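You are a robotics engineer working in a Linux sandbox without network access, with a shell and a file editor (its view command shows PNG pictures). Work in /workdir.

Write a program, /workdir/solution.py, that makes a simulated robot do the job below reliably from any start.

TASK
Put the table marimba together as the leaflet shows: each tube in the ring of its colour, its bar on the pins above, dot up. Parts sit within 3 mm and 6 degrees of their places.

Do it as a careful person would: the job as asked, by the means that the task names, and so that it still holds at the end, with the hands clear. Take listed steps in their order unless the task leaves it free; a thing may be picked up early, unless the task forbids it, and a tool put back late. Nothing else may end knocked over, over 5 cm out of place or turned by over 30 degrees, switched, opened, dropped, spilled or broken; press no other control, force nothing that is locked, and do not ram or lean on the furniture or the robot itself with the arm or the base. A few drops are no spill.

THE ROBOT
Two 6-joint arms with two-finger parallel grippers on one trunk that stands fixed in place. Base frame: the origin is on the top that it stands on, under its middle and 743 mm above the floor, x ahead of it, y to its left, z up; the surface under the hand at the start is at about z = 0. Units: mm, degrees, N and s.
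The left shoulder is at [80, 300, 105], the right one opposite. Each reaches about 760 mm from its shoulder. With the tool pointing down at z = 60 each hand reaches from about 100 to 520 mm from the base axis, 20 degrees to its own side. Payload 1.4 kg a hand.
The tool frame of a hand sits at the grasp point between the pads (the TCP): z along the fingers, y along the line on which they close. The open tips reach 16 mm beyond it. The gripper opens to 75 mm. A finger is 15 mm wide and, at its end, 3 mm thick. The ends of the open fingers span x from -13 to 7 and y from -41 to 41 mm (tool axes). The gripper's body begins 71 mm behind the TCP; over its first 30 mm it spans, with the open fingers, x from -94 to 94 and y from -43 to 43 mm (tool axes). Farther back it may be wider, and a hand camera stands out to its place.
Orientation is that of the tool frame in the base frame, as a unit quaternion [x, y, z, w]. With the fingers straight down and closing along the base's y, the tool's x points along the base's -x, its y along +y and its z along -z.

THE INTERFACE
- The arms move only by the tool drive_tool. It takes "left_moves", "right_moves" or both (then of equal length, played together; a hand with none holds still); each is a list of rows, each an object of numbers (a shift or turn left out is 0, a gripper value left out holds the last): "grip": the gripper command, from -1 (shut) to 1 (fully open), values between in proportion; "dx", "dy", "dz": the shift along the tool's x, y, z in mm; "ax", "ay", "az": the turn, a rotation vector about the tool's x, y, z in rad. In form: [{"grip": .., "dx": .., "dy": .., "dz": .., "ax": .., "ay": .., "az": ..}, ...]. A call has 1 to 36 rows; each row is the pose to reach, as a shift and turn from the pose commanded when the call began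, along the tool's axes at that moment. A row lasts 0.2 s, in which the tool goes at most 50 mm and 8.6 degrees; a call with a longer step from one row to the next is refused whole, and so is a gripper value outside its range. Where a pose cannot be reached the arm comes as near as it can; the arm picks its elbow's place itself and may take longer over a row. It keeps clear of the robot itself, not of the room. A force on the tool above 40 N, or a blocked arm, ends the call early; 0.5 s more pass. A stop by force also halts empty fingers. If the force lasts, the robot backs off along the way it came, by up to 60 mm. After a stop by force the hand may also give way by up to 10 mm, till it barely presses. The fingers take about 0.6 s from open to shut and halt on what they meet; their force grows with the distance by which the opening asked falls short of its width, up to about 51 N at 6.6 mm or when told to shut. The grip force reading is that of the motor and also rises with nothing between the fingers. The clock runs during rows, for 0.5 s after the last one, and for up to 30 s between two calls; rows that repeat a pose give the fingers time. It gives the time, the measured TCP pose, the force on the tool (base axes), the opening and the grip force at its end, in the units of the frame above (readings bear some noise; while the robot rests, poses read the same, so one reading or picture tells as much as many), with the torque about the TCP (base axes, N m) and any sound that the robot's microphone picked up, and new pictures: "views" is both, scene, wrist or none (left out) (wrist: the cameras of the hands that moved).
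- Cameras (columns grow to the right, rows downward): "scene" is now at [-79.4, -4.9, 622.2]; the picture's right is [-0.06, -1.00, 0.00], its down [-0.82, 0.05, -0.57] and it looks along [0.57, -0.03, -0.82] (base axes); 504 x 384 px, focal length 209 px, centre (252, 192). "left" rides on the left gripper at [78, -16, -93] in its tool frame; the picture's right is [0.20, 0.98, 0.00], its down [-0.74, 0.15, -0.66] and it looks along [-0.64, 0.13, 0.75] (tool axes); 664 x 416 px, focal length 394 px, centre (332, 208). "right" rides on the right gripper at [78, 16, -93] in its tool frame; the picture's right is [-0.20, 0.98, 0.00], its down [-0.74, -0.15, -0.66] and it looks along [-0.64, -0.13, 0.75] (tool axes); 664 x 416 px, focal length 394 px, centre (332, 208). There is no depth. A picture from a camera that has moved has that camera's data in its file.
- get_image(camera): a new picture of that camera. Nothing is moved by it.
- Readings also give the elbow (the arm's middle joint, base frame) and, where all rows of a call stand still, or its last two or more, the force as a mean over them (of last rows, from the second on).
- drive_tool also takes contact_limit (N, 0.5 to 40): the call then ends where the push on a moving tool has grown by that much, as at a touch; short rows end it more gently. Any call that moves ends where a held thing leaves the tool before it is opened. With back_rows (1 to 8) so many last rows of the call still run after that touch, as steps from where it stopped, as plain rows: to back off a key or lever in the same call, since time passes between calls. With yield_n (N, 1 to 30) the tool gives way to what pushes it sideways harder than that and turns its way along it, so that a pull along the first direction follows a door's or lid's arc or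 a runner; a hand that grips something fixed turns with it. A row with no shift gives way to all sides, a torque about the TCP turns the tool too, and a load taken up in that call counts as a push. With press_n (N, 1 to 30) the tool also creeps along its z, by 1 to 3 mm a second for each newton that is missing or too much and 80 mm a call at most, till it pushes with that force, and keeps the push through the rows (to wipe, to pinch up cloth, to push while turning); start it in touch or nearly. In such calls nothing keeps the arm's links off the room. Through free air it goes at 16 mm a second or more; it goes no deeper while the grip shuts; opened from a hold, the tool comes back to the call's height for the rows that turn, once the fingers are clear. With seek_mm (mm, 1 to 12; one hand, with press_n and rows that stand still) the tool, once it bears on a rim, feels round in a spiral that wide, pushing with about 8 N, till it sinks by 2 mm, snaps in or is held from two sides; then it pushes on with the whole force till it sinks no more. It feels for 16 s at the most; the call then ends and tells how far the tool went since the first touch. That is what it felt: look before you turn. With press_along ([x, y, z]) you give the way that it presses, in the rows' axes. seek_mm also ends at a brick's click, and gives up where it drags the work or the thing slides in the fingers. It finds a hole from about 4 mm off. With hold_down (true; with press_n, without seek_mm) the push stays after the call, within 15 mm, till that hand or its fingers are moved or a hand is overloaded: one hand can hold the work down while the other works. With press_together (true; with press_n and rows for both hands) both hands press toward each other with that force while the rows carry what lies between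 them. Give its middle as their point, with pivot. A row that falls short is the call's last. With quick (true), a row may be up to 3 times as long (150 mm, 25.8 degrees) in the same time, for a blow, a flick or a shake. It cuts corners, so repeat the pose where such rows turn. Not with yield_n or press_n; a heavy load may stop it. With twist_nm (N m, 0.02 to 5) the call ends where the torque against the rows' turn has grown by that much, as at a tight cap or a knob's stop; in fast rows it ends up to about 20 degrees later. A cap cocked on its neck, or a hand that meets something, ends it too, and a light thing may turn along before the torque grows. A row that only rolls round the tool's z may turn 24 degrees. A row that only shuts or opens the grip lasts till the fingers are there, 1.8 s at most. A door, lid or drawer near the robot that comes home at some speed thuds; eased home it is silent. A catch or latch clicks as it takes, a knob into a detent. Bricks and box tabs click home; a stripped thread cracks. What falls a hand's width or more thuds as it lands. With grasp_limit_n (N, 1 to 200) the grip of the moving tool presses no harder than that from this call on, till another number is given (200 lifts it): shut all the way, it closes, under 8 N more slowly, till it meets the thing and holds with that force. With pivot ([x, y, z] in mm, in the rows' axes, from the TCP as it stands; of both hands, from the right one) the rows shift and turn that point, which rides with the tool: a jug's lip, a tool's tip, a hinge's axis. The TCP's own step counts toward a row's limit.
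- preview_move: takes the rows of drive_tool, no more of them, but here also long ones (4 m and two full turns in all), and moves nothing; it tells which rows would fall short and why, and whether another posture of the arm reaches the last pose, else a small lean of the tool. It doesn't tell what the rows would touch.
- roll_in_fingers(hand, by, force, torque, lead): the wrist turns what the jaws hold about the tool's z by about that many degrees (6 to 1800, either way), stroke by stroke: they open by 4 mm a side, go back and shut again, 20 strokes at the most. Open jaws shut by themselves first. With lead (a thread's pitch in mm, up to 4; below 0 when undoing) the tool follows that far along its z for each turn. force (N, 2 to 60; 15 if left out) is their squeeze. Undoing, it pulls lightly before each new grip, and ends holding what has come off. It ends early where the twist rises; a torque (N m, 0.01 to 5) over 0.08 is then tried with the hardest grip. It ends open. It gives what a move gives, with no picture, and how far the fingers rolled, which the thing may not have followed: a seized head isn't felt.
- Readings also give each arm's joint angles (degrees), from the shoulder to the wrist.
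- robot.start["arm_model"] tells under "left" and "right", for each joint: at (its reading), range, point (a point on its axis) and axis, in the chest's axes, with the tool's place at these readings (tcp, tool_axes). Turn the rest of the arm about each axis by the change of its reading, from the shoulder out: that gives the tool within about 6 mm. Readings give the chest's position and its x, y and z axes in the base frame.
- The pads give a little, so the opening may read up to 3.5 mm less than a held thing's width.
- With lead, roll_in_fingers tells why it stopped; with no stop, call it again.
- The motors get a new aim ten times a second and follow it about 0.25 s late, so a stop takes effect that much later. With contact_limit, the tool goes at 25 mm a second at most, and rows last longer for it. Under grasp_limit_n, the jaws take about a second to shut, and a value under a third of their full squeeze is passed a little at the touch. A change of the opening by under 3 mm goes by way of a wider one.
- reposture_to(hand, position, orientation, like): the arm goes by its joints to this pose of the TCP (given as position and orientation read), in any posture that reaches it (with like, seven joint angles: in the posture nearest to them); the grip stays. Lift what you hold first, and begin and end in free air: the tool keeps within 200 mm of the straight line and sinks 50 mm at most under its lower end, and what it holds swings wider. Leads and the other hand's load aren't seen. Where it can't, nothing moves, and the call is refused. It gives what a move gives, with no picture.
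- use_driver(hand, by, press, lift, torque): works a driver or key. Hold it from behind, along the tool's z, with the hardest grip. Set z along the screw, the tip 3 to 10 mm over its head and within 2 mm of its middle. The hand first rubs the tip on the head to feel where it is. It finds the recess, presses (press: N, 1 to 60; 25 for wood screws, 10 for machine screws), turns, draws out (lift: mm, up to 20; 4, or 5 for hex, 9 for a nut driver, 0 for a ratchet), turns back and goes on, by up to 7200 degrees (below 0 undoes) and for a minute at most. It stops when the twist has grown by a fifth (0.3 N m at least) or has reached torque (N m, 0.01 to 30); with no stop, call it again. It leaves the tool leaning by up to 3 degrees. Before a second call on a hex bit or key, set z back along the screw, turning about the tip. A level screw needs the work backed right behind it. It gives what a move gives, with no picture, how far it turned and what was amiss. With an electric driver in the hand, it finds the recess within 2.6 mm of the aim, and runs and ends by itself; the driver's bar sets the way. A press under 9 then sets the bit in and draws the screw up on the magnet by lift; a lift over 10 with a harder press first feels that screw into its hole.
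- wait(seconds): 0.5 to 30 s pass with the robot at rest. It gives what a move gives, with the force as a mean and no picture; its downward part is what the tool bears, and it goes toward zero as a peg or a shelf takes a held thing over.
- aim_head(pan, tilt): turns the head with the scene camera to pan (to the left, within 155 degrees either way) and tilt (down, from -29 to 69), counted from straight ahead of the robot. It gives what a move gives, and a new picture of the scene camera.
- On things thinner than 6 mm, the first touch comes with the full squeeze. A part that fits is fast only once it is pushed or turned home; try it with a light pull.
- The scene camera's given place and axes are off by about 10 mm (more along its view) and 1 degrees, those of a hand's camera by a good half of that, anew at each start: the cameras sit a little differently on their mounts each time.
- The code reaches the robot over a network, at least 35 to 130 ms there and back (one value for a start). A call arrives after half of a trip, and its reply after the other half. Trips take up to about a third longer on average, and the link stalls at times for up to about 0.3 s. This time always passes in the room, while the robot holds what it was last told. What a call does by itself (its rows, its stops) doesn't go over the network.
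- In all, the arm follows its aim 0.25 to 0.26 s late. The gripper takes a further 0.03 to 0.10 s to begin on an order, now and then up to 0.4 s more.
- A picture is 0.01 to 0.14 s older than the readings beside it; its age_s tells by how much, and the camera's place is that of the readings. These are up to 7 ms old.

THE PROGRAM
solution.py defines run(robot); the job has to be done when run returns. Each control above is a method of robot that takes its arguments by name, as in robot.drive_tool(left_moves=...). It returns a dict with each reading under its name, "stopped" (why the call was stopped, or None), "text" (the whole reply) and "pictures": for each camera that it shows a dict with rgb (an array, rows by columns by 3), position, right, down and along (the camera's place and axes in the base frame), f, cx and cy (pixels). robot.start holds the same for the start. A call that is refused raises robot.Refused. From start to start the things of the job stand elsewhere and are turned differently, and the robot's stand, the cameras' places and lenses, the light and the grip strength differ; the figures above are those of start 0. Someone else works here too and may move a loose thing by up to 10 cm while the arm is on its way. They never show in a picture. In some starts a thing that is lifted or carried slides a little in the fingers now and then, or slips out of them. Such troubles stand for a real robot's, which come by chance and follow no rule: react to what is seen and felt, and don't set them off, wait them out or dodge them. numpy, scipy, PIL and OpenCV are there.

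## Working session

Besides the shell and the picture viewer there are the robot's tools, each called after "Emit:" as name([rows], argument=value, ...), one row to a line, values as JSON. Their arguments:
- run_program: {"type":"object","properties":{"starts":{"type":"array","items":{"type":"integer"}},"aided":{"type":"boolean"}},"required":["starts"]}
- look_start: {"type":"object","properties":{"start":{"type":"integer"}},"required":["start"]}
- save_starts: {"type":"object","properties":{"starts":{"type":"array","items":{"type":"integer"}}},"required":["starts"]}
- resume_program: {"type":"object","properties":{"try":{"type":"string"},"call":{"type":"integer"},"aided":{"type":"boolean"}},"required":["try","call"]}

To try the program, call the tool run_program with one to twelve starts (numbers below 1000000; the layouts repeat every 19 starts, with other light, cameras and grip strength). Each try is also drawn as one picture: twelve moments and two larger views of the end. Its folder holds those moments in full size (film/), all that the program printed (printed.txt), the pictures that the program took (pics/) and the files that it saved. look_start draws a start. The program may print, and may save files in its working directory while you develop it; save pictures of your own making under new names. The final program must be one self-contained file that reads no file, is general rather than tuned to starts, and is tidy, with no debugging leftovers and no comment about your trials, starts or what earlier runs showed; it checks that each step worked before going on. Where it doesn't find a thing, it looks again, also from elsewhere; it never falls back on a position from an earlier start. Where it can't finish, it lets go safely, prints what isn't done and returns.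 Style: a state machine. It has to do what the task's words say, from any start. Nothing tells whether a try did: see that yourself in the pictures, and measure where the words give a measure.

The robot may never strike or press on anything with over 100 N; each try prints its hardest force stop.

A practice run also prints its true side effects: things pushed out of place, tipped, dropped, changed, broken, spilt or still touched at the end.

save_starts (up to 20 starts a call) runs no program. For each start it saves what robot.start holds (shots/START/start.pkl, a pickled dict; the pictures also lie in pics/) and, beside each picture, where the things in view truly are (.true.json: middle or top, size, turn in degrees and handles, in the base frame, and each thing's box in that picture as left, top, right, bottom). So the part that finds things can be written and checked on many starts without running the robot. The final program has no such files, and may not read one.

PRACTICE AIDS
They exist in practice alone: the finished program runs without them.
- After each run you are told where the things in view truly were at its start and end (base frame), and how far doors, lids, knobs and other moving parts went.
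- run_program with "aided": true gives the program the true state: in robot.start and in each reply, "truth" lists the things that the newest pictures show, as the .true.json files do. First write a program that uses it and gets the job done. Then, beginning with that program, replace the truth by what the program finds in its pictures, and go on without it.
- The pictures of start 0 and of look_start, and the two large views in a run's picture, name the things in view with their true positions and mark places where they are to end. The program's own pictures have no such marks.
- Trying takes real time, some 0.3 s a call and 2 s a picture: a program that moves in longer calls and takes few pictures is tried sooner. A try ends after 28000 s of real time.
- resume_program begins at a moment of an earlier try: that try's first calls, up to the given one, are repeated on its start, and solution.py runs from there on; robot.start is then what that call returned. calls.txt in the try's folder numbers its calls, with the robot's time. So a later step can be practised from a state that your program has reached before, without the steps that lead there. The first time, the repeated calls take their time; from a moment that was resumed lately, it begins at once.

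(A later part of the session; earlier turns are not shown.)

```bash
cd /workdir; cat src/10_geometry.py src/20_fit.py src/30_models.py
```

```text
"""Puts the table marimba together: five tubes into their rings, then five bars onto their pins.

The arms' readings are off by degrees, so each step is steered by the hand's own camera: models of
the frame, the parts and the fingers are fitted to the edges in its pictures. Units: mm, degrees, N.
"""
import copy
import itertools
from collections import namedtuple

import cv2
import numpy as np
from scipy.linalg import block_diag
from scipy.spatial.transform import Rotation

X, Y, Z = np.eye(3)

# The leaflet's order, from the frame's red end to its blue end.
COLOURS = ("red", "orange", "yellow", "green", "blue")
TUBE_LENGTHS = (106.0, 94.0, 79.0, 70.0, 62.0)
BAR_LENGTHS = (190.0, 179.0, 168.0, 157.0, 146.0)

# The frame: origin on the table under its middle, x from the red end to the blue end.
PITCH, SHELF_Z, RAIL_Z, PIN_Z = 56.0, 126.0, 141.0, 162.0
RING_OUT, RING_IN, PIN_RADIUS, RAIL_HALF = 22.35, 16.4, 2.0, 5.3
SHELF_HALF, END_IN, END_OUT, END_HALF, END_Z = 65.7, 148.5, 164.0, 85.0, 139.0
NODE = 0.276

# A tube: origin in the middle of its top, z up. A bar: origin in its dot, x along it, z up.
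COLLAR_RADIUS, COLLAR_HEIGHT, COLLAR_RISE, TUBE_RADIUS, BORE_RADIUS = 18.0, 13.5, 12.2, 15.0, 11.7
FOOT_RADIUS = 12.5
BAR_HALF, BAR_THICK, DOT_RADIUS, HOLE_RADIUS = 18.0, 15.0, 12.0, 2.8
LEAFLET_WIDTH = 420.0


def unit(v):
    return v / np.maximum(np.linalg.norm(v, axis=-1, keepdims=True), 1e-9)


def skew(v):
    return np.cross(np.eye(3), v)


def turn(axis, degrees):
    """The rotation, or the rotations, about a unit axis."""
    a, K = np.radians(degrees)[..., None, None], skew(axis)
    return np.eye(3) + np.sin(a) * K + (1 - np.cos(a)) * (K @ K)


def pose(position=(0, 0, 0), rotation=np.eye(3)):
    T = np.zeros(np.broadcast_shapes(np.shape(position)[:-1], np.shape(rotation)[:-2]) + (4, 4))
    T[..., :3, :3], T[..., :3, 3], T[..., 3, 3] = rotation, position, 1
    return T


def turned(axis, degrees):
    return pose(rotation=turn(axis, degrees))


def flat_pose(x, y, z, yaw=0.0):
    return pose(np.stack(np.broadcast_arrays(x, y, z), axis=-1), turn(Z, yaw))


def inverse(T):
    return np.linalg.inv(T)


def apply(T, points):
    points = np.asarray(points, float)
    shift = T[..., :3, 3] if points.ndim == 1 else T[..., None, :3, 3]
    return points @ np.swapaxes(T[..., :3, :3], -1, -2) + shift


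def yaw_of(T):
    return np.degrees(np.arctan2(T[..., 1, 0], T[..., 0, 0]))


def angle_between(a, b):
    return np.degrees(np.arccos(np.clip((unit(a) * unit(b)).sum(axis=-1), -1, 1)))


def wrap(degrees, period=360.0):
    return (degrees + period / 2) % period - period / 2


def screw_matrix(spin):
    a, K = max(np.linalg.norm(spin), 1e-4), skew(spin)
    return np.eye(3) + (1 - np.cos(a)) / a ** 2 * K + (a - np.sin(a)) / a ** 3 * (K @ K)


def from_twist(twist):
    """The pose that a screw motion (shift in mm, turn in rad) leads to."""
    return pose(screw_matrix(twist[3:]) @ twist[:3], Rotation.from_rotvec(twist[3:]).as_matrix())


def to_twist(T):
    spin = Rotation.from_matrix(T[:3, :3]).as_rotvec()
    return np.r_[np.linalg.solve(screw_matrix(spin), T[:3, 3]), spin]


def adjoint(T):
    """Carries a twist from the axes of T to those in which T is given."""
    A = np.zeros((6, 6))
    A[:3, :3] = A[3:, 3:] = T[:3, :3]
    A[:3, 3:] = skew(T[:3, 3]) @ T[:3, :3]
    return A


def spread(shift, degrees):
    """A twist's covariance from standard deviations (one for all axes, or three)."""
    return np.diag(np.r_[np.ones(3) * shift, np.ones(3) * np.radians(degrees)] ** 2)


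def carried(T, covariance):
    A = adjoint(T)
    return A @ covariance @ A.T


def densified(points, step):
    """A polyline with no step longer than the given one in any coordinate."""
    result = [np.array(points[:1], float)]
        n = max(1, int(np.ceil(np.abs(b - a).max() / step)))
        result.append(a + (b - a) * (np.arange(1, n + 1) / n)[:, None])
    return np.vstack(result)


# A box with its half sizes, or an upright cylinder within that box.
Solid = namedtuple("Solid", "pose half round", defaults=[False])


def box(low, high):
    low, high = np.array(low, float), np.array(high, float)
    return Solid(pose((low + high) / 2), (high - low) / 2)


def cylinder(x, y, low, high, radius):
    return Solid(pose((x, y, (low + high) / 2)), np.array([radius, radius, (high - low) / 2]), True)


def corners(solid):
    return apply(solid.pose, np.array(list(itertools.product((-1, 1), repeat=3))) * solid.half)


def moved(T, solids):
    return [solid._replace(pose=T @ solid.pose) for solid in solids]


def hidden(eye, points, solids, grown=-0.6):
    """Which of the points lie behind one of the solids."""
    result = np.zeros(len(points), bool)
    for solid in solids:
        T = inverse(solid.pose)
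        start, half = apply(T, eye), np.maximum(solid.half + grown, 0.1)
        ray = apply(T, points) - start
        ray[np.abs(ray) < 1e-9] = 1e-9
        t0, t1 = (-half - start) / ray, (half - start) / ray
        near, far = np.minimum(t0, t1).max(axis=1), np.maximum(t0, t1).min(axis=1)
        if solid.round:
            speed = (ray[:, :2] ** 2).sum(axis=1)
            middle = -(ray[:, :2] @ start[:2]) / speed
            within = np.sqrt(np.maximum(middle ** 2 - (start[:2] @ start[:2] - half[0] ** 2) / speed, 0))
            near, far = np.maximum(near, middle - within), np.minimum(far, middle + within)
        result |= (near < far) & (near < 1) & (far > 0)
    return result


def clearance(points, solids, enough=60.0):
    """Each point's distance from the nearest solid, below zero inside, and no more than enough."""
    flat = points.reshape(-1, 3)
    result = np.full(len(flat), enough)
    for solid in solids if len(flat) else ():
        d = (flat - solid.pose[:3, 3]) @ solid.pose[:3, :3]
        beyond = np.abs(d) - solid.half
        close = np.flatnonzero((beyond[:, 0] < enough) & (beyond[:, 1] < enough) & (beyond[:, 2] < enough))
        beyond = beyond[close]
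        if solid.round:
            beyond = np.c_[np.hypot(d[close, 0], d[close, 1]) - solid.half[0], beyond[:, 2]]
        distance = np.linalg.norm(np.maximum(beyond, 0), axis=1) + np.minimum(beyond.max(axis=1), 0)
        result[close] = np.minimum(result[close], distance)
    return result.reshape(points.shape[:-1])


# ---------------------------------------------------------------- fitting edge models to pictures

# Edges hold, for each sample: its place, the edge's direction, the way out of the thing's surface,
# the colour step (Lab, inside less outside; zero where any step will do) and the length it stands for.
Edges = namedtuple("Edges", "points along outward step length")
Fit = namedtuple("Fit", "pose information quality support")
LAB_WEIGHTS = np.array([0.6, 1.0, 1.0], np.float32)
ANY = np.zeros(3)
GOOD_FIT, SURE_FIT, SCENE_FIT, ENOUGH_EDGES = 0.55, 0.76, 0.42, 22.0


def edges(points, along, outward, step, length):
    n = len(points)
    columns = [np.broadcast_to(v, (n, 3)) for v in (points, along, outward, unit(step * LAB_WEIGHTS))]
    return Edges(*columns, np.full(n, length))


def joined(parts):
    return Edges(*(np.concatenate(column) for column in zip(*parts)))


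def chosen(model, keep):
    return Edges(*(column[keep] for column in model))


def placed(T, model):
    R = T[:3, :3].T
    return Edges(apply(T, model.points), model.along @ R, model.outward @ R, model.step, model.length)


def line(start, end, outward, step, spacing=4.0):
    start, end = np.array(start, float), np.array(end, float)
    length = np.linalg.norm(end - start)
    n = max(1, int(round(length / spacing)))
    points = start + (end - start) * ((np.arange(n) + 0.5) / n)[:, None]
    return edges(points, unit(end - start), outward, step, length / n)


def circle(centre, radius, step, n=36):
    a = np.arange(n) * 2 * np.pi / n
    out = np.stack([np.cos(a), np.sin(a), 0 * a], axis=1)
    return edges(np.array(centre) + radius * out, np.cross(Z, out), out, step, 2 * np.pi * radius / n)


def flanks(eye, x, y, low, high, radius, step, spacing):
    """The two outlines of an upright cylinder."""
    to_eye = np.array([eye[0] - x, eye[1] - y, 0.0])
    c = min(radius / max(np.linalg.norm(to_eye), 1e-6), 1.0)
    front = unit(to_eye)
    parts = []
    for side in (1, -1):
        out = c * front + side * np.sqrt(1 - c * c) * np.cross(Z, front)
        foot = np.array([x, y, 0.0]) + radius * out
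        parts.append(line(foot + low * Z, foot + high * Z, out, step, spacing))
    return joined(parts)


def to_lab(rgb):
    return cv2.cvtColor(np.asarray(rgb, np.float32) / 255, cv2.COLOR_RGB2Lab)


class Picture:
    """One picture with its lens. Poses handed to it are those of a thing in the camera's axes."""

    def __init__(self, shot):
        self.rgb = np.asarray(shot["rgb"])
        self.size = np.array(self.rgb.shape[1::-1])
        self.f, self.centre = shot["f"], np.array([shot["cx"], shot["cy"]]) - 0.5
        axes = np.array([shot["right"], shot["down"], shot["along"]]).T
        self.told = pose(shot["position"], Rotation.from_matrix(axes).as_matrix())
        self.lab = cv2.GaussianBlur(to_lab(self.rgb) * LAB_WEIGHTS, (0, 0), 0.6)
        self.blind = np.zeros(self.rgb.shape[:2], np.uint8)
        self._slopes = {}

    def project(self, Q):
        return self.f * Q[..., :2] / np.maximum(Q[..., 2:], 1.0) + self.centre

    def open_at(self, uv, border=3):
        inside = np.all((uv > border) & (uv < self.size - 1 - border), axis=-1)
        i = np.clip(uv, 0, self.size - 1).astype(int)
        return inside & (self.blind[i[..., 1], i[..., 0]] == 0)

    def covered(self, T, hulls, border=3):
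        """The mask of convex solids, each given by its corners."""
        mask = np.zeros_like(self.blind)
        for hull in hulls:
            Q = apply(T, hull)
            ahead, behind = Q[Q[:, 2] > 10, None], Q[Q[:, 2] <= 10]
            cuts = ahead + (behind - ahead) * (ahead[..., 2:] - 10) / (ahead[..., 2:] - behind[:, 2:])
            if len(ahead):
                uv = self.project(np.vstack([ahead[:, 0], cuts.reshape(-1, 3)]))
                cv2.fillConvexPoly(mask, cv2.convexHull(np.round(uv).astype(np.int32)), 1)
        return cv2.dilate(mask, np.ones((2 * border + 1,) * 2, np.uint8))

    def but(self, blind=None, lab=None):
        """A copy that is blind in more places, or has other colours."""
        other = copy.copy(self)
        other.blind = self.blind if blind is None else self.blind | blind
        other.lab = self.lab if lab is None else lab.astype(np.float32)
        other._slopes = {}
        return other

    def colours(self, uv):
        uv = np.asarray(uv, np.float32)
        return cv2.remap(self.lab, uv[..., 0], uv[..., 1], cv2.INTER_CUBIC, borderMode=cv2.BORDER_REPLICATE)

    def slopes(self, scale):
        """Colour gradients of bounded size, in a picture that is smaller by the scale."""
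        if scale not in self._slopes:
            small = cv2.resize(self.lab, None, fx=1 / scale, fy=1 / scale, interpolation=cv2.INTER_AREA)
            g = np.dstack([cv2.Sobel(small, cv2.CV_32F, 1, 0) / 4, cv2.Sobel(small, cv2.CV_32F, 0, 1) / 4])
            g /= np.sqrt((g * g).sum(axis=2, keepdims=True) + 12.0 ** 2)
            g[cv2.resize(self.blind, small.shape[1::-1], interpolation=cv2.INTER_NEAREST) > 0] = 0
            self._slopes[scale] = cv2.GaussianBlur(g, (0, 0), 0.7)
        return self._slopes[scale]

    def trace(self, model, T):
        """Where the samples fall, their normals, their weights and how they move with the pose."""
        Q = apply(T, model.points)
        uv = self.project(Q)
        tangent = (self.project(Q + 0.1 * model.along @ T[:3, :3].T) - uv) * 10
        outward = self.project(Q + 0.1 * model.outward @ T[:3, :3].T) - uv
        normal = unit(tangent[:, ::-1] * [-1, 1])
        normal *= np.where((normal * outward).sum(axis=1) < 0, -1, 1)[:, None]
        weight = np.minimum(np.linalg.norm(tangent, axis=1) * model.length / 6, 1.5) * (Q[:, 2] > 25)
        depth = np.maximum(Q[:, 2:], 1.0)
        du = self.f / depth * (X - Q[:, :1] / depth * Z)
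        dv = self.f / depth * (Y - Q[:, 1:2] / depth * Z)
        J = np.stack([np.hstack([du, np.cross(Q, du)]), np.hstack([dv, np.cross(Q, dv)])], axis=1)
        return uv, normal, weight, J

    def search(self, model, T, covariance, tries=80):
        """The pose within the uncertainty whose edges agree best with the picture's."""
        uv, _, weight, J = self.trace(model, T)
        keep = np.flatnonzero((weight > 0) & np.all(np.abs(uv - self.centre) < self.size / 2 + 30, axis=1))
        if len(keep) < 8:
            return T
        keep = keep[::1 + len(keep) // 350]
        model, J, share = chosen(model, keep), J[keep], weight[keep] / weight[keep].sum()
        root = np.linalg.cholesky(covariance + 1e-12 * np.eye(6))
        A = J @ root
        mean = np.einsum("n,nij->ij", share, A)
        reach = float(np.clip(2.7 * np.linalg.norm(mean, 2), 3, 110))
        rest = ((A - mean) * np.sqrt(share)[:, None, None]).reshape(-1, 6)
        _, sizes, ways = np.linalg.svd(rest, full_matrices=False)
        scale = 3 if reach > 40 and self.f > 300 else 2 if reach > 12 and self.f > 300 else 1
        pitch = 2.2 * scale
        while np.prod(2 * np.round(2.2 * sizes / pitch) + 1) > 2 * tries:
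            pitch *= 1.15
        steps = [np.arange(-round(2.2 * s / pitch), round(2.2 * s / pitch) + 1) * pitch / max(s, 1e-6) for s in sizes]
        grid = np.array([g for g in itertools.product(*steps) if np.linalg.norm(g) < 2.9]) @ ways
        r = int(reach / scale) + 1
        slopes = np.pad(self.slopes(scale), ((2 * r, 2 * r), (2 * r, 2 * r), (0, 0)))
        shifts = np.dstack(np.meshgrid(np.arange(-r, r + 1), np.arange(-r, r + 1))) * float(scale)
        undo = np.linalg.pinv(mean)
        best = (-np.inf, None)
        for g in grid:
            g = g - undo @ (mean @ g)
            trial = from_twist(root @ g) @ T
            uv, normal, _, _ = self.trace(model, trial)
            kernel = -(normal[:, :, None] * model.step[:, None, :]).reshape(-1, 6) * share[:, None]
            corner = np.round((uv + 0.5) / scale - 0.5).astype(int) + r
            ok = np.all((corner >= 0) & (corner < np.array(slopes.shape[1::-1]) - 2 * r), axis=1)
            score = np.zeros((2 * r + 1, 2 * r + 1), np.float32)
            for (u, v), k in zip(corner[ok], kernel[ok].astype(np.float32)):
                score += slopes[v:v + 2 * r + 1, u:u + 2 * r + 1] @ k
            score = score * np.exp(-0.015 * (((shifts @ undo.T + g) ** 2).sum(axis=2)))
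            i = np.unravel_index(score.argmax(), score.shape)
            if score[i] > best[0]:
                best = (score[i], uv + shifts[i], trial)
        _, goal, trial = best
        prior = np.linalg.inv(root @ root.T)
        for _ in range(3):
            uv, _, _, J = self.trace(model, trial)
            H = np.einsum("n,nij,nik->jk", share, J, J) + prior
            b = np.einsum("n,nij,ni->j", share, J, goal - uv) - prior @ to_twist(trial @ inverse(T))
            trial = from_twist(np.linalg.solve(H, b)) @ trial
        return trial

    def nearest_edges(self, model, uv, normal, reach):
        """For each sample, the offset along its normal of the best colour step, and how good that is."""
        offsets = np.arange(-reach - 1.25, reach + 1.26, 0.5)
        spots = uv[:, None] + offsets[None, :, None] * normal[:, None]
        side = normal[:, None, ::-1] * [-1, 1]
        profile = (self.colours(spots) * 2 + self.colours(spots + side) + self.colours(spots - side)) / 4
        step = profile[:, :-3] - profile[:, 3:]
        offsets = offsets[:-3] + 0.75
        size = np.linalg.norm(step, axis=2)
        signed = np.any(model.step != 0, axis=1)[:, None]
        response = np.where(signed, np.einsum("nkc,nc->nk", step, model.step), 0.8 * size)
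        before, here, after = response[:, :-2], response[:, 1:-1], response[:, 2:]
        merit = np.clip(here / np.sqrt(size[:, 1:-1] ** 2 + 5.0 ** 2), 0, None) ** 1.5
        merit *= (here >= before) & (here > after)
        j = (merit * np.exp(-0.5 * (offsets[1:-1] / reach) ** 2)).argmax(axis=1)
        at = np.arange(len(j)), j
        fine = 0.25 * (before[at] - after[at]) / np.minimum(before[at] - 2 * here[at] + after[at], -1e-6)
        return offsets[1:-1][j] + np.clip(fine, -0.25, 0.25), merit[at]

    def refine(self, shape, T, prior_pose, covariance, reaches=(7, 5, 3, 2, 2)):
        """Pulls the model onto the picture's edges; shape(eye) gives the edges seen from a place."""
        prior = np.linalg.inv(covariance + 1e-12 * np.eye(6))
        fit = Fit(T, np.zeros((6, 6)), 0.0, 0.0)
        for reach in reaches:
            model = shape(inverse(T)[:3, 3])
            uv, normal, weight, _ = self.trace(model, T)
            keep = self.open_at(uv) & (weight > 0)
            if keep.sum() < 6:
                return Fit(T, np.zeros((6, 6)), 0.0, 0.0)
            model, uv, normal, weight = chosen(model, keep), uv[keep], normal[keep], weight[keep]
            offset, merit = self.nearest_edges(model, uv, normal, reach)
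            goal = uv + offset[:, None] * normal
            trust = np.clip(merit / 0.4, 0, 1) * (merit > 0.08)
            for width in (reach / 2, reach / 3, reach / 3):
                uv, _, _, J = self.trace(model, T)
                miss = ((goal - uv) * normal).sum(axis=1)
                J = np.einsum("ni,nij->nj", normal, J)
                w = weight * trust / (1 + (miss / width) ** 2) ** 2 / max(1.0, reach / 2)
                H = J.T @ (w[:, None] * J)
                b = J.T @ (w * miss) - prior @ to_twist(T @ inverse(prior_pose))
                T = from_twist(np.linalg.solve(H + prior, b)) @ T
            support = float((weight * trust * (np.abs(miss) < 1.0)).sum())
            fit = Fit(T, H, support / weight.sum(), support)
        return fit

    def find(self, shape, T, covariance, tries=80):
        """Fits a model whose pose is known as well as the covariance says (a twist in camera axes)."""
        start = self.search(shape(inverse(T)[:3, 3]), T, covariance, tries)
        fits = [self.refine(shape, s, T, covariance) for s in (start, T)]
        return max(fits, key=lambda fit: fit.support * fit.quality)


# ---------------------------------------------------------------- what the things look like

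def lab_of(*rgb):
    return to_lab([[rgb]])[0, 0].astype(float)


PAINT = (lab_of(215, 55, 50), lab_of(240, 120, 55), lab_of(230, 195, 60), lab_of(55, 145, 95), lab_of(50, 90, 180))
TABLE, SHELF, OAK = lab_of(85, 115, 160), lab_of(195, 140, 100), lab_of(185, 110, 45)
ROSEWOOD, FELT, BAMBOO = lab_of(150, 80, 50), lab_of(70, 68, 72), lab_of(165, 145, 95)
CREAM, BORE, HOLE = lab_of(225, 195, 135), lab_of(85, 60, 25), lab_of(40, 20, 15)
BRASS_STEP, FELT_STEP = np.array([0.0, -0.45, 1.0]), np.array([-1.6, -0.5, -0.4])


def seat_x(i):
    return PITCH * (i - 2)


def rail_y(x):
    return NODE * np.interp(x, (-10 * PITCH, 10 * PITCH), (BAR_LENGTHS[2] + 110, BAR_LENGTHS[2] - 110))


def frame_solids():
    solids = [box((-END_IN, -SHELF_HALF, SHELF_Z - 14), (END_IN, SHELF_HALF, SHELF_Z))]
    for side in (1, -1):
        middle = side * (END_IN + END_OUT) / 2
        solids.append(Solid(pose((middle, 0, END_Z / 2)), np.array([(END_OUT - END_IN) / 2, END_HALF, END_Z / 2])))
        slant = np.degrees(np.arctan2(side * (rail_y(PITCH) - rail_y(0)), PITCH))
        solids.append(Solid(flat_pose(0, side * rail_y(0), (SHELF_Z + RAIL_Z) / 2, slant),
                            np.array([END_IN + 2, RAIL_HALF, (RAIL_Z - SHELF_Z) / 2])))
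    return solids


FRAME_SOLIDS = frame_solids()
PINS = [cylinder(seat_x(i), side * rail_y(seat_x(i)), RAIL_Z, PIN_Z, PIN_RADIUS) for i in range(5) for side in (1, -1)]


def frame_edges(eye):
    parts = []
    for i in range(5):
        centre = (seat_x(i), 0, SHELF_Z)
        parts.append(circle(centre, RING_OUT, PAINT[i] - SHELF))
        parts.append(circle(centre, RING_IN, SHELF - PAINT[i], 24))
        for side in (1, -1):
            parts.append(flanks(eye, seat_x(i), side * rail_y(seat_x(i)), RAIL_Z + 2, PIN_Z - 4,
                                PIN_RADIUS, BRASS_STEP, 2.5))
    for side in (1, -1):
        for face in (1, -1):
            ends = [(x, side * rail_y(x) + face * RAIL_HALF, RAIL_Z) for x in (-END_IN, END_IN)]
            parts.append(line(*ends, face * Y, FELT_STEP, 7))
        if side * eye[1] < SHELF_HALF:
            parts.append(line((-140, side * SHELF_HALF, SHELF_Z), (140, side * SHELF_HALF, SHELF_Z),
                              side * Y, SHELF - TABLE, 10))
        if side * eye[0] < END_OUT:
            parts.append(line((side * END_OUT, -72, END_Z), (side * END_OUT, 72, END_Z), side * X, OAK - TABLE, 7))
    model = joined(parts)
    return chosen(model, ~hidden(eye, model.points, FRAME_SOLIDS))


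def tube_edges(eye, i):
    length = TUBE_LENGTHS[i]
    parts = [circle(0 * Z, TUBE_RADIUS, CREAM - PAINT[i]), circle(0 * Z, BORE_RADIUS, BORE - CREAM)]
    parts = parts if unit(eye)[2] > 0.15 else []
    body = flanks(eye, 0, 0, 6 - length, -COLLAR_HEIGHT - 2, TUBE_RADIUS, ANY, 4)
    ray = eye - body.points
    past = body.points + ray * ((-COLLAR_HEIGHT - body.points[:, 2:]) / ray[:, 2:])
    parts.append(chosen(body, np.hypot(past[:, 0], past[:, 1]) > COLLAR_RADIUS + 1))
    parts.append(flanks(eye, 0, 0, 2.5 - COLLAR_HEIGHT, -2.5, COLLAR_RADIUS, ANY, 2))
    rims = [(-0.4, COLLAR_RADIUS - 0.5, -np.sign(eye[2])), (0.4 - COLLAR_HEIGHT, COLLAR_RADIUS - 0.5, 1)]
    if unit(eye)[2] < 0.4:
        rims.append((-length, FOOT_RADIUS, np.sign(eye[2] + length)))
    for z, radius, facing in rims:
        rim = circle(z * Z, radius, ANY)
        parts.append(chosen(rim, facing * (rim.outward * unit(eye - rim.points)).sum(axis=1) > 0.15))
    return joined(parts)


def collar_swatch(eye):
    """Points on the paint of a tube's collar."""
    top, side = circle(0 * Z, COLLAR_RADIUS - 1.3, ANY), circle(-COLLAR_HEIGHT / 2 * Z, COLLAR_RADIUS, ANY, 72)
    return np.vstack([top.points, side.points[side.outward @ unit(eye) > 0.2]])


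DOT_SWATCH = circle(0 * Z, DOT_RADIUS / 2, ANY).points


def bar_edges(eye, i):
    half = np.array([BAR_LENGTHS[i] / 2, BAR_HALF])
    parts = [circle(0 * Z, DOT_RADIUS, PAINT[i] - ROSEWOOD)]
    for side in (1, -1):
        parts.append(circle(side * NODE * BAR_LENGTHS[i] * X, HOLE_RADIUS, HOLE - ROSEWOOD, 12))
        for k, (out, along) in enumerate(((side * X, Y), (side * Y, X))):
            middle = out * half[k] - (BAR_THICK - 1.1 if eye @ out > half[k] else 0) * Z
            parts.append(line(middle - along * (half[1 - k] - 3), middle + along * (half[1 - k] - 3), out, ANY, 4))
    return joined(parts)


# A finger's corners: x, distance outward from its pad, z.
FINGER = np.array([[6.8, 3.0, 15.4], [7.0, 7.6, -11.2], [7.0, 27.5, -58.8], [7.0, 27.5, -72.0],
                   [-4.1, 0.1, 15.8], [-16.6, 0.1, 2.0], [-50.9, 2.4, -35.7], [-98.0, 4.0, -52.0],
                   [7.2, -0.3, 15.7], [7.0, 0.0, -11.2], [7.0, 0.0, -72.0], [-29.0, 1.0, -11.2]])
FINGER_GREY = lab_of(62, 60, 64)


def finger(side, opening):
    return (FINGER + opening / 2 * Y) * [1, side, 1]


def finger_edges(opening):
    """The outline of the open fingers as their own camera sees it."""
    parts = []
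    for side in (1, -1):
        corner = finger(side, opening)
        for a, b, outward in ((0, 1, side * Y), (1, 2, side * Y), (4, 5, -X), (5, 6, -X), (0, 8, Z)):
            parts.append(line(0.88 * corner[a] + 0.12 * corner[b], 0.2 * corner[a] + 0.8 * corner[b], outward, -X, 2))
    return joined(parts)


def hand_hulls(opening):
    hulls = [corners(box((-94, -60, -80), (14, 60, -71)))]
    for side in (1, -1):
        corner = finger(side, opening)
        hulls += [corner[[0, 1, 4, 5, 8, 9, 11]], corner[[1, 2, 3, 6, 7, 9, 10, 11]]]
    return hulls


# Balls (x, y, z, radius) that cover a finger, with y counted outward from its pad, and the rest of the hand.
FINGER_BALLS = np.array([[4.5, 1.5, 13.5, 2.5], [-3, 1.5, 13.5, 2.5], [3, 2.5, 2, 4], [-12, 2.5, 1, 4], [2, 4, -12, 5],
                         [-25, 4, -14, 5], [-1, 9, -32, 9], [-42, 8, -35, 9], [0, 20, -57, 11], [-30, 15, -55, 14],
                         [-62, 15, -54, 14], [-91, 6, -57, 9], [-91, 22, -57, 9]])
HAND_BALLS = np.array([[x, y, -80, 20] for x in (-78, -44, -8) for y in (-26, 26)]
                      + [[-44, 0, -110, 32], [-44, 0, -150, 34], [-78, 0, -107, 21], [10, -5, -116, 11],
                         [48, -10, -109, 11], [86, -17, -101, 22]], float)
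LINK_BALLS = {1: np.array([[0, 0, z, 45] for z in (130, 200, 264)], float),
              2: np.array([[-25, 0, z, 48] for z in (60, 125, 190)], float),
              3: np.array([[0, 0, 0, 45], [0, 0, 74, 38], [-50, 0, 74, 42]], float)}
```

```bash
cd /workdir; cat src/35_detect.py src/37_table.py src/40_chain.py src/45_belief.py
```

```text
# ---------------------------------------------------------------- finding things anywhere in a picture

# A tint is (log red/green, log blue/green), which light and shade leave much as it is.
PAINT_TINTS = np.array([[1.03, -0.15], [0.68, -0.70], [0.20, -1.0], [-0.68, -0.43], [-0.48, 0.52]])
CREAM_TINT, ROSEWOOD_TINT = np.array([[0.12, -0.35], [0.55, -0.48]])


def tints(rgb):
    """The tint and, as a third value, the log of the brightness."""
    r, g, b = np.moveaxis(np.log(np.asarray(rgb, np.float32) + 8), -1, 0)
    return np.stack([r - g, b - g, (r + g + b) / 3], axis=-1)


def likeness(colours, tint, width):
    return np.exp(-0.5 * ((colours[..., :2] - tint) ** 2).sum(axis=-1) / width ** 2)


def woodiness(colours):
    return np.clip((colours[..., 0] - colours[..., 1] - 0.25) / 0.35, 0, 1) * (colours[..., 0] > 0.15)


def paints(colours):
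    """How much each colour is like each of the five paints in hue, which glare leaves as it is."""
    hues = [np.degrees(np.arctan2(c[..., 1], c[..., 0])) for c in (colours[..., None, :], PAINT_TINTS)]
    strength = np.clip(np.hypot(colours[..., :1], colours[..., 1:2]) / np.hypot(*PAINT_TINTS.T) * 2.5 - 0.5, 0, 1)
    return strength * np.exp(-0.5 * (wrap(hues[0] - hues[1]) / (12, 12, 13, 22, 28)) ** 2)


def paint_at(picture, T, points):
    """The index of the paint that most of the points show, or None."""
    uv = picture.project(apply(T, points))
    u, v = np.round(uv[picture.open_at(uv)]).astype(int).T
    votes = paints(tints(picture.rgb[v, u])).sum(axis=0)
    return int(votes.argmax()) if votes.max() > 0.3 * len(u) > 0 else None


class Overhead:
    """A picture redrawn as if seen from straight above, true to scale at one height."""

    def __init__(self, picture, camera, z, step=2.0):
        self.eye, self.step = camera[:3, 3], step
        reach = np.clip(1.9 * (self.eye[2] - z), 50, 850)
        span = np.arange(-reach, reach, step)
        x, y = np.meshgrid(self.eye[0] + span, self.eye[1] + span, indexing="ij")
        points = np.dstack([x, y, np.full_like(x, z)])
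        Q = apply(inverse(camera), points)
        uv = picture.project(Q).astype(np.float32)
        seen = picture.open_at(uv) & (Q[..., 2] > 30) & (np.hypot(*np.meshgrid(span, span)) < reach)
        left, top, width, height = cv2.boundingRect(seen.astype(np.uint8))
        crop = np.s_[top:top + max(height, 2), left:left + max(width, 2)]
        self.points, self.seen = points[crop], seen[crop].astype(np.float32)
        self.colours = cv2.remap(tints(picture.rgb), uv[crop], None, cv2.INTER_LINEAR)

    def ring(self, inner, outer, values=None):
        """Around each place, the mean colour or value between two radii; zero where most is unseen."""
        values = self.colours if values is None else values[..., None].astype(np.float32)
        span = self.step * np.arange(-int(outer / self.step) - 1, int(outer / self.step) + 2)
        radius = np.hypot(*np.meshgrid(span, span))
        kernel = np.clip(np.minimum(radius - inner, outer - radius) / self.step + 0.5, 0, 1)
        sums = cv2.filter2D(np.dstack([values * self.seen[..., None], self.seen]), -1, kernel / kernel.sum(),
                            borderType=cv2.BORDER_CONSTANT)
        return np.squeeze(sums[..., :-1] / np.maximum(sums[..., -1:], 0.1) * (sums[..., -1:] > 0.55))

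    def cell(self, point):
        return tuple(np.round((point - self.points[0, 0])[:2] / self.step).astype(int))

    def at(self, values, xy):
        """The values at places on the plane; zero outside."""
        index = ((xy[..., :2] - self.points[0, 0, :2]) / self.step).astype(np.float32)
        flat = index.reshape(len(index), -1, 2)
        return cv2.remap(values.astype(np.float32), flat[..., 1], flat[..., 0], cv2.INTER_LINEAR).reshape(xy.shape[:-1])

    def peaks(self, score, least, most=8):
        """The places of the best local maxima."""
        size = int(20 / self.step) | 1
        score = score.astype(np.float32)
        i, j = np.nonzero((score >= cv2.dilate(score, np.ones((size, size), np.uint8))) & (score > least))
        order = np.argsort(-score[i, j])[:most]
        return self.points[i[order], j[order]]

    def raised(self, point, z):
        """Where the ray through a place on the plane meets another height."""
        return self.eye + (point - self.eye) * (z - self.eye[2]) / (point[2] - self.eye[2])


def spot_tubes(picture, camera):
    """Guesses (colour index, pose) at standing tubes: a pale rim around a dark bore."""
    view = Overhead(picture, camera, np.mean(TUBE_LENGTHS))
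    bore, rim = view.ring(-2, 9), view.ring(12, 14.5)
    score = np.clip(rim[..., 2] - bore[..., 2], 0, 1) * (bore[..., 2] > 0) * likeness(rim, CREAM_TINT, 0.3)
    for point in view.peaks(score, 0.25):
        for i, length in enumerate(TUBE_LENGTHS):
            T = pose(view.raised(point, length))
            if paint_at(picture, inverse(camera) @ T, collar_swatch(view.eye - T[:3, 3])) == i:
                yield i, T


def spot_bars(picture, camera, z=BAR_THICK):
    """Guesses (colour index, pose) at bars that lie dot up: a disc of paint on a strip of wood."""
    view = Overhead(picture, camera, z)
    wood = woodiness(view.colours) * view.seen
    dot, around = view.ring(-2, 9), view.ring(14, 16.5)
    squares = (view.colours ** 2).sum(axis=-1)
    mottled = view.ring(-2, 9, squares) + view.ring(14, 16.5, squares) - (dot ** 2 + around ** 2).sum(axis=-1)
    contrast = ((dot - around) ** 2).sum(axis=-1)
    score = contrast / (contrast + np.abs(mottled) + 0.03) * view.ring(14, 16.5, wood) ** 2 * paints(dot).max(axis=-1)
    strip = np.array([(x, y, 0) for x in np.arange(-72, 73, 6.0) for y in (-27, -21, -15, -9, 9, 15, 21, 27)])
    for point in view.peaks(score * likeness(around, ROSEWOOD_TINT, 0.4), 0.15, 10):
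        trials = flat_pose(*point, np.arange(0, 180, 2.0))
        agreement = view.at(wood - view.seen / 2, apply(trials, strip)) @ np.sign(BAR_HALF - np.abs(strip[:, 1]))
        T = trials[agreement.argmax()]
        yield paint_at(picture, inverse(camera) @ T, DOT_SWATCH), T


def spot_frame(picture, camera, covered):
    """Guesses at the frame's pose: the row of coloured rings, or dots at the covered seats, on wood."""
    view, upper = (Overhead(picture, camera, z, 3.0) for z in (SHELF_Z, RAIL_Z + BAR_THICK))
    marks = []
    for i, tint in enumerate(PAINT_TINTS):
        plane, inner, outer = (upper, -3, DOT_RADIUS) if i in covered else (view, RING_IN, RING_OUT)
        paint = likeness(plane.colours, tint, 0.25)
        mark = np.clip(plane.ring(inner, outer, paint) - plane.ring(outer + 3, outer + 9, paint), 0, 0.4)
        marks.append(plane.at(cv2.dilate(mark, np.ones((3, 3), np.uint8)), view.points))
    wood = view.ring(-3, 45, woodiness(view.colours))
    marks = [((np.sqrt(mark) + 0.15) * wood).astype(np.float32) for mark in marks]
    best, best_yaw = np.zeros_like(wood), np.zeros_like(wood)
    for yaw in np.arange(0, 360, 3.0):
        shift = -turn(Z, yaw)[1::-1, 0] / view.step
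        score = sum(cv2.warpAffine(mark, np.c_[np.eye(2), seat_x(i) * shift], mark.shape[::-1], flags=cv2.INTER_NEAREST)
                    for i, mark in enumerate(marks))
        best_yaw[score > best] = yaw
        best = np.maximum(best, score)
    for point in view.peaks(best, 1.0, 3):
        yield flat_pose(point[0], point[1], 0, best_yaw[view.cell(point)])


def spot_strips(picture, camera, z, length, width):
    """Poses on the table, x along the strip, at which something of that size stands out from the table's blue."""
    view = Overhead(picture, camera, z, 3.0)
    wood = (np.clip((view.colours[..., 0] - view.colours[..., 1]) / 0.3, -0.5, 0.5) * view.seen).astype(np.float32)
    span = view.step * np.arange(-int(length / 6) - 6, int(length / 6) + 7)
    grid = np.dstack(np.meshgrid(span, span, indexing="ij"))
    yaws, scores = np.arange(0, 180, 6.0), []
    for yaw in yaws:
        along, across = np.moveaxis(np.abs(grid @ turn(Z, yaw)[:2, :2]) - (length / 2, width / 2), -1, 0)
        inside, beside = (along < 0) & (across < 0), (along < 0) & (np.abs(across - 10) < 6)
        kernel = inside / inside.sum() - beside / beside.sum()
        scores.append(cv2.filter2D(wood, -1, kernel, borderType=cv2.BORDER_CONSTANT))
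    best, best_yaw = np.max(scores, axis=0), yaws[np.argmax(scores, axis=0)]
    for point in view.peaks(best, 0.55, 6):
        yield flat_pose(point[0], point[1], 0, best_yaw[view.cell(point)])


class Table:
    """What the scene camera shows of the table top, as maps on a grid."""

    STEP = 10.0
    GRID = np.stack(np.meshgrid(np.arange(-300, 1050, STEP), np.arange(-1000, 1000, STEP), 0, indexing="ij"), -1)[:, :, 0]

    def __init__(self):
        self.seen, self.bare, self.pale, self.wooden = np.zeros((4,) + self.GRID.shape[:2], bool)

    def read(self, picture, camera):
        colours = cv2.GaussianBlur(tints(picture.rgb), (0, 0), 0.6)
        Q = apply(inverse(camera), self.GRID)
        uv = picture.project(Q).astype(np.float32)
        seen = picture.open_at(uv) & (Q[..., 2] > 100)
        colours = cv2.remap(colours, uv, None, cv2.INTER_LINEAR)[seen]
        blue, bright = colours[:, 1] - colours[:, 0], colours[:, 2]
        usual = np.median(np.r_[blue[blue > 0.12], 0.35])
        self.seen |= seen
        self.bare[seen] = (blue > 0.3 * usual) & (colours[:, 1] > 0.02) & (bright > 3.9)
        self.pale[seen] = (blue < 0.3 * usual) & (blue > -0.45) & (bright > 4.4)
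        self.wooden[seen] = blue < -0.25

    def at(self, values, points):
        index = np.round((points[..., :2] - self.GRID[0, 0, :2]) / self.STEP).astype(int)
        index = np.clip(index, 0, np.array(values.shape) - 1)
        return values[index[..., 0], index[..., 1]]

    def room(self, blocked):
        """Each cell's distance from the nearest blocked patch; single cells don't count."""
        patches = cv2.morphologyEx(blocked.astype(np.uint8), cv2.MORPH_OPEN, np.ones((2, 2), np.uint8))
        return cv2.distanceTransform(1 - patches, cv2.DIST_L2, 5) * self.STEP

    def within(self, points):
        """The cells inside the convex hull of the points."""
        index = np.round((points[:, 1::-1] - self.GRID[0, 0, 1::-1]) / self.STEP).astype(np.int32)
        return cv2.fillConvexPoly(np.zeros(self.seen.shape, np.uint8), cv2.convexHull(index), 1) > 0

    def border(self, yaws, depths, length):
        """The stretch where bare table gives way to something pale: its pose (x into that) and seen length."""
        across, best = np.arange(-1100, 1101, self.STEP), (None, 0.0)
        grid = np.stack(np.meshgrid(depths, across, 0, indexing="ij"), -1)[:, :, 0]
        for yaw in yaws:
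            bare, pale = ([self.at(values, apply(turned(Z, yaw), grid + side * d * X)) for d in (7, 25)]
                          for values, side in ((self.bare, -1), (self.pale, 1)))
            behind = self.at(self.bare, apply(turned(Z, yaw), grid + 25 * X))
            step = (0.5 * (bare[0] & pale[0]) + 0.5 * (bare[1] & pale[1]) - behind).astype(np.float32)
            sums = cv2.blur(step, (int(length / self.STEP), 1), borderType=cv2.BORDER_CONSTANT) * length
            i = np.unravel_index(sums.argmax(), sums.shape)
            if sums[i] > best[1]:
                ties = across[sums[i[0]] > sums[i] - 12]
                best = (turned(Z, yaw) @ pose((depths[i[0]], ties.mean(), 0)), sums[i], np.ptp(ties))
        return best

    def fences(self):
        """Solids for the wall and for the leaflet that leans before it, or None if they don't show."""
        wall, length, *_ = self.border(np.arange(-90, 91, 3.0), np.arange(300, 1050, self.STEP), 1400)
        if length < 300:
            return None
        depth = -inverse(wall)[0, 3]
        leaflet, length, *doubt = self.border(yaw_of(wall) + np.arange(-20, 21, 2.0),
                                              np.arange(depth - 400, depth - 180, self.STEP), LEAFLET_WIDTH)
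        if length < 80:
            return None
        half = (LEAFLET_WIDTH + doubt[0]) / 2 + 10
        return (moved(wall, [box((-10, -3000, 0), (500, 3000, 1500))])
                + moved(leaflet @ turned(Y, 20), [box((-8, -half, -10), (130, half, 300))]))


# ---------------------------------------------------------------- the arms

JOINTS = [0, 1, 3, 4, 5, 6]


class Chain:
    """An arm's kinematics. A posture is six joint angles; the methods take one or many."""

    def __init__(self, start, side):
        model = start["arm_model"][side]
        chest = np.array(start["chest position"])
        at, points = np.array(model["at"])[JOINTS], np.array(model["point"])[JOINTS] + chest
        tool = pose(model["tcp"] + chest, np.array(model["tool_axes"]).T)
        wrist = points[5] + tool[:3, 2] * ((points[4] - points[5]) @ tool[:3, 2])
        forearm = points[3] - points[2]
        self.sign = 1 if side == "left" else -1
        self.low, self.high = np.array(model["range"])[JOINTS].T
        self.foot = np.array([points[0, 0], points[0, 1], points[1, 2]])
        self.shoulder = np.linalg.norm((points[1] - points[0])[:2])
        self.lengths = np.linalg.norm([points[2] - points[1], forearm, wrist - points[3]], axis=1)
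        self.bend = at[1] + at[2] - angle_between(forearm, Z)
        self.tip = -apply(inverse(tool), wrist)
        self.axes = np.array([-self.sign * Z, Y, Y, Y, -self.sign * X, -self.sign * Z])

    def links(self, q):
        """The poses of the six links, each with its origin on its joint, and of the tool."""
        angles = np.asarray(q, float) + [0, 0, -self.bend, self.bend, -90, 0]
        shifts = [self.foot, self.shoulder * X, *(length * Z for length in self.lengths), 0 * Z]
        T, result = np.eye(4), []
        for j in range(6):
            T = T @ pose(shifts[j], turn(self.axes[j], angles[..., j]))
            result.append(T)
        return result + [T @ pose(self.tip)]

    def tool(self, q):
        return self.links(q)[6]

    def jacobian(self, q):
        """The tool's twist in base axes for a degree of each joint."""
        columns = [adjoint(T)[:, 3:] @ axis for T, axis in zip(self.links(q), self.axes)]
        return np.radians(np.array(columns).T)

    def solve(self, T):
        """The posture for a tool pose, elbow up; not a number where the arm is too short."""
        upper, fore, short = self.lengths
        wrist = apply(T, -self.tip) - self.foot
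        heading = np.arctan2(wrist[..., 1], wrist[..., 0])
        R = turn(Z, -np.degrees(heading)) @ T[..., :3, :3]
        pitch = np.arctan2(R[..., 0, 2], R[..., 2, 2]) % (2 * np.pi)
        lean = np.degrees(np.arcsin(np.clip(R[..., 1, 2], -1, 1)))
        R = turn(X, lean) @ turn(Y, -np.degrees(pitch)) @ R
        out = np.hypot(wrist[..., 0], wrist[..., 1]) - self.shoulder - short * np.sin(pitch)
        up = wrist[..., 2] - short * np.cos(pitch)
        cosine = (out ** 2 + up ** 2 - upper ** 2 - fore ** 2) / (2 * upper * fore)
        fold = np.arccos(np.where(np.abs(cosine) <= 1, cosine, np.nan))
        lift = np.degrees(np.arctan2(out, up) - np.arctan2(fore * np.sin(fold), upper + fore * np.cos(fold)))
        elbow = np.degrees(fold) + self.bend
        return np.stack([-self.sign * np.degrees(heading), lift, elbow, np.degrees(pitch) - lift - elbow,
                         90 + self.sign * lean, -self.sign * yaw_of(R)], axis=-1)

    def margin(self, q):
        """Degrees to the nearest joint limit, the stretched elbow counted as one."""
        room = np.minimum(q - self.low, self.high - q).min(axis=-1)
        return np.nan_to_num(np.minimum(room, (q[..., 2] - self.bend - 8) / 2), nan=-90.0)

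    def posture(self, reply, side):
        """The joint readings, made finer with the tool's position, which has more digits."""
        q = np.array(reply[side + "_joint angles"], float)[JOINTS]
        place = self.tool(q)[:3, 3]
        J = self.jacobian(q)
        J = J[:3] - skew(place) @ J[3:]
        return q + J.T @ np.linalg.solve(J @ J.T + 25 * np.eye(3), reply[side + "_position"] - place)


class Belief:
    """A Kalman filter over the errors of the arms and cameras and the poses of the things."""

    def __init__(self):
        self.members, self.covariance = [], np.zeros((0, 0))

    def enrol(self, member, covariance):
        member.slot = slice(len(self.covariance), len(self.covariance) + len(covariance))
        self.members.append(member)
        self.covariance = block_diag(self.covariance, covariance)

    def fade(self, slot, keep, added):
        self.covariance[slot] *= keep
        self.covariance[:, slot] *= keep
        self.covariance[slot, slot] += added

    def derivative(self, body):
        """How the body's pose, as a twist in base axes, depends on the unknowns."""
        H = np.zeros((6, len(self.covariance)))
        while body is not None:
            H[:, body.slot] = body.sensitivity()
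            body = body.parent
        return H

    def expect(self, camera, thing):
        """The thing's pose in the camera, its derivative and its covariance."""
        to_camera = inverse(camera.place())
        T = to_camera @ thing.place()
        H = adjoint(to_camera) @ (self.derivative(thing) - self.derivative(camera))
        return T, H, H @ self.covariance @ H.T + carried(T, spread(0.2, 0.08))

    def learn(self, camera, thing, fit):
        """Takes in a fit that was made with the expected pose and covariance as its prior."""
        T, H, S = self.expect(camera, thing)
        gain = self.covariance @ H.T @ np.linalg.inv(S)
        change = gain @ to_twist(fit.pose @ inverse(T))
        self.covariance -= gain @ (S - np.linalg.inv(np.linalg.inv(S) + fit.information)) @ gain.T
        self.covariance = (self.covariance + self.covariance.T) / 2
        for member in self.members:
            member.correct(change[member.slot])


class Body:
    """Something with an uncertain pose on its parent: an arm, another body or, for None, the table."""

    def __init__(self, belief, parent=None, local=np.eye(4), covariance=np.zeros((6, 6))):
        self.belief, self.parent, self.local = belief, parent, local
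        belief.enrol(self, covariance)

    def place(self):
        return self.local if self.parent is None else self.parent.place() @ self.local

    def sensitivity(self):
        return adjoint(self.place())

    def correct(self, change):
        self.local = self.local @ from_twist(change)

    def put(self, parent, local, covariance):
        self.parent, self.local = parent, local
        self.belief.fade(self.slot, 0.0, covariance)

    def doubt(self, covariance):
        self.belief.fade(self.slot, 1.0, covariance)
```

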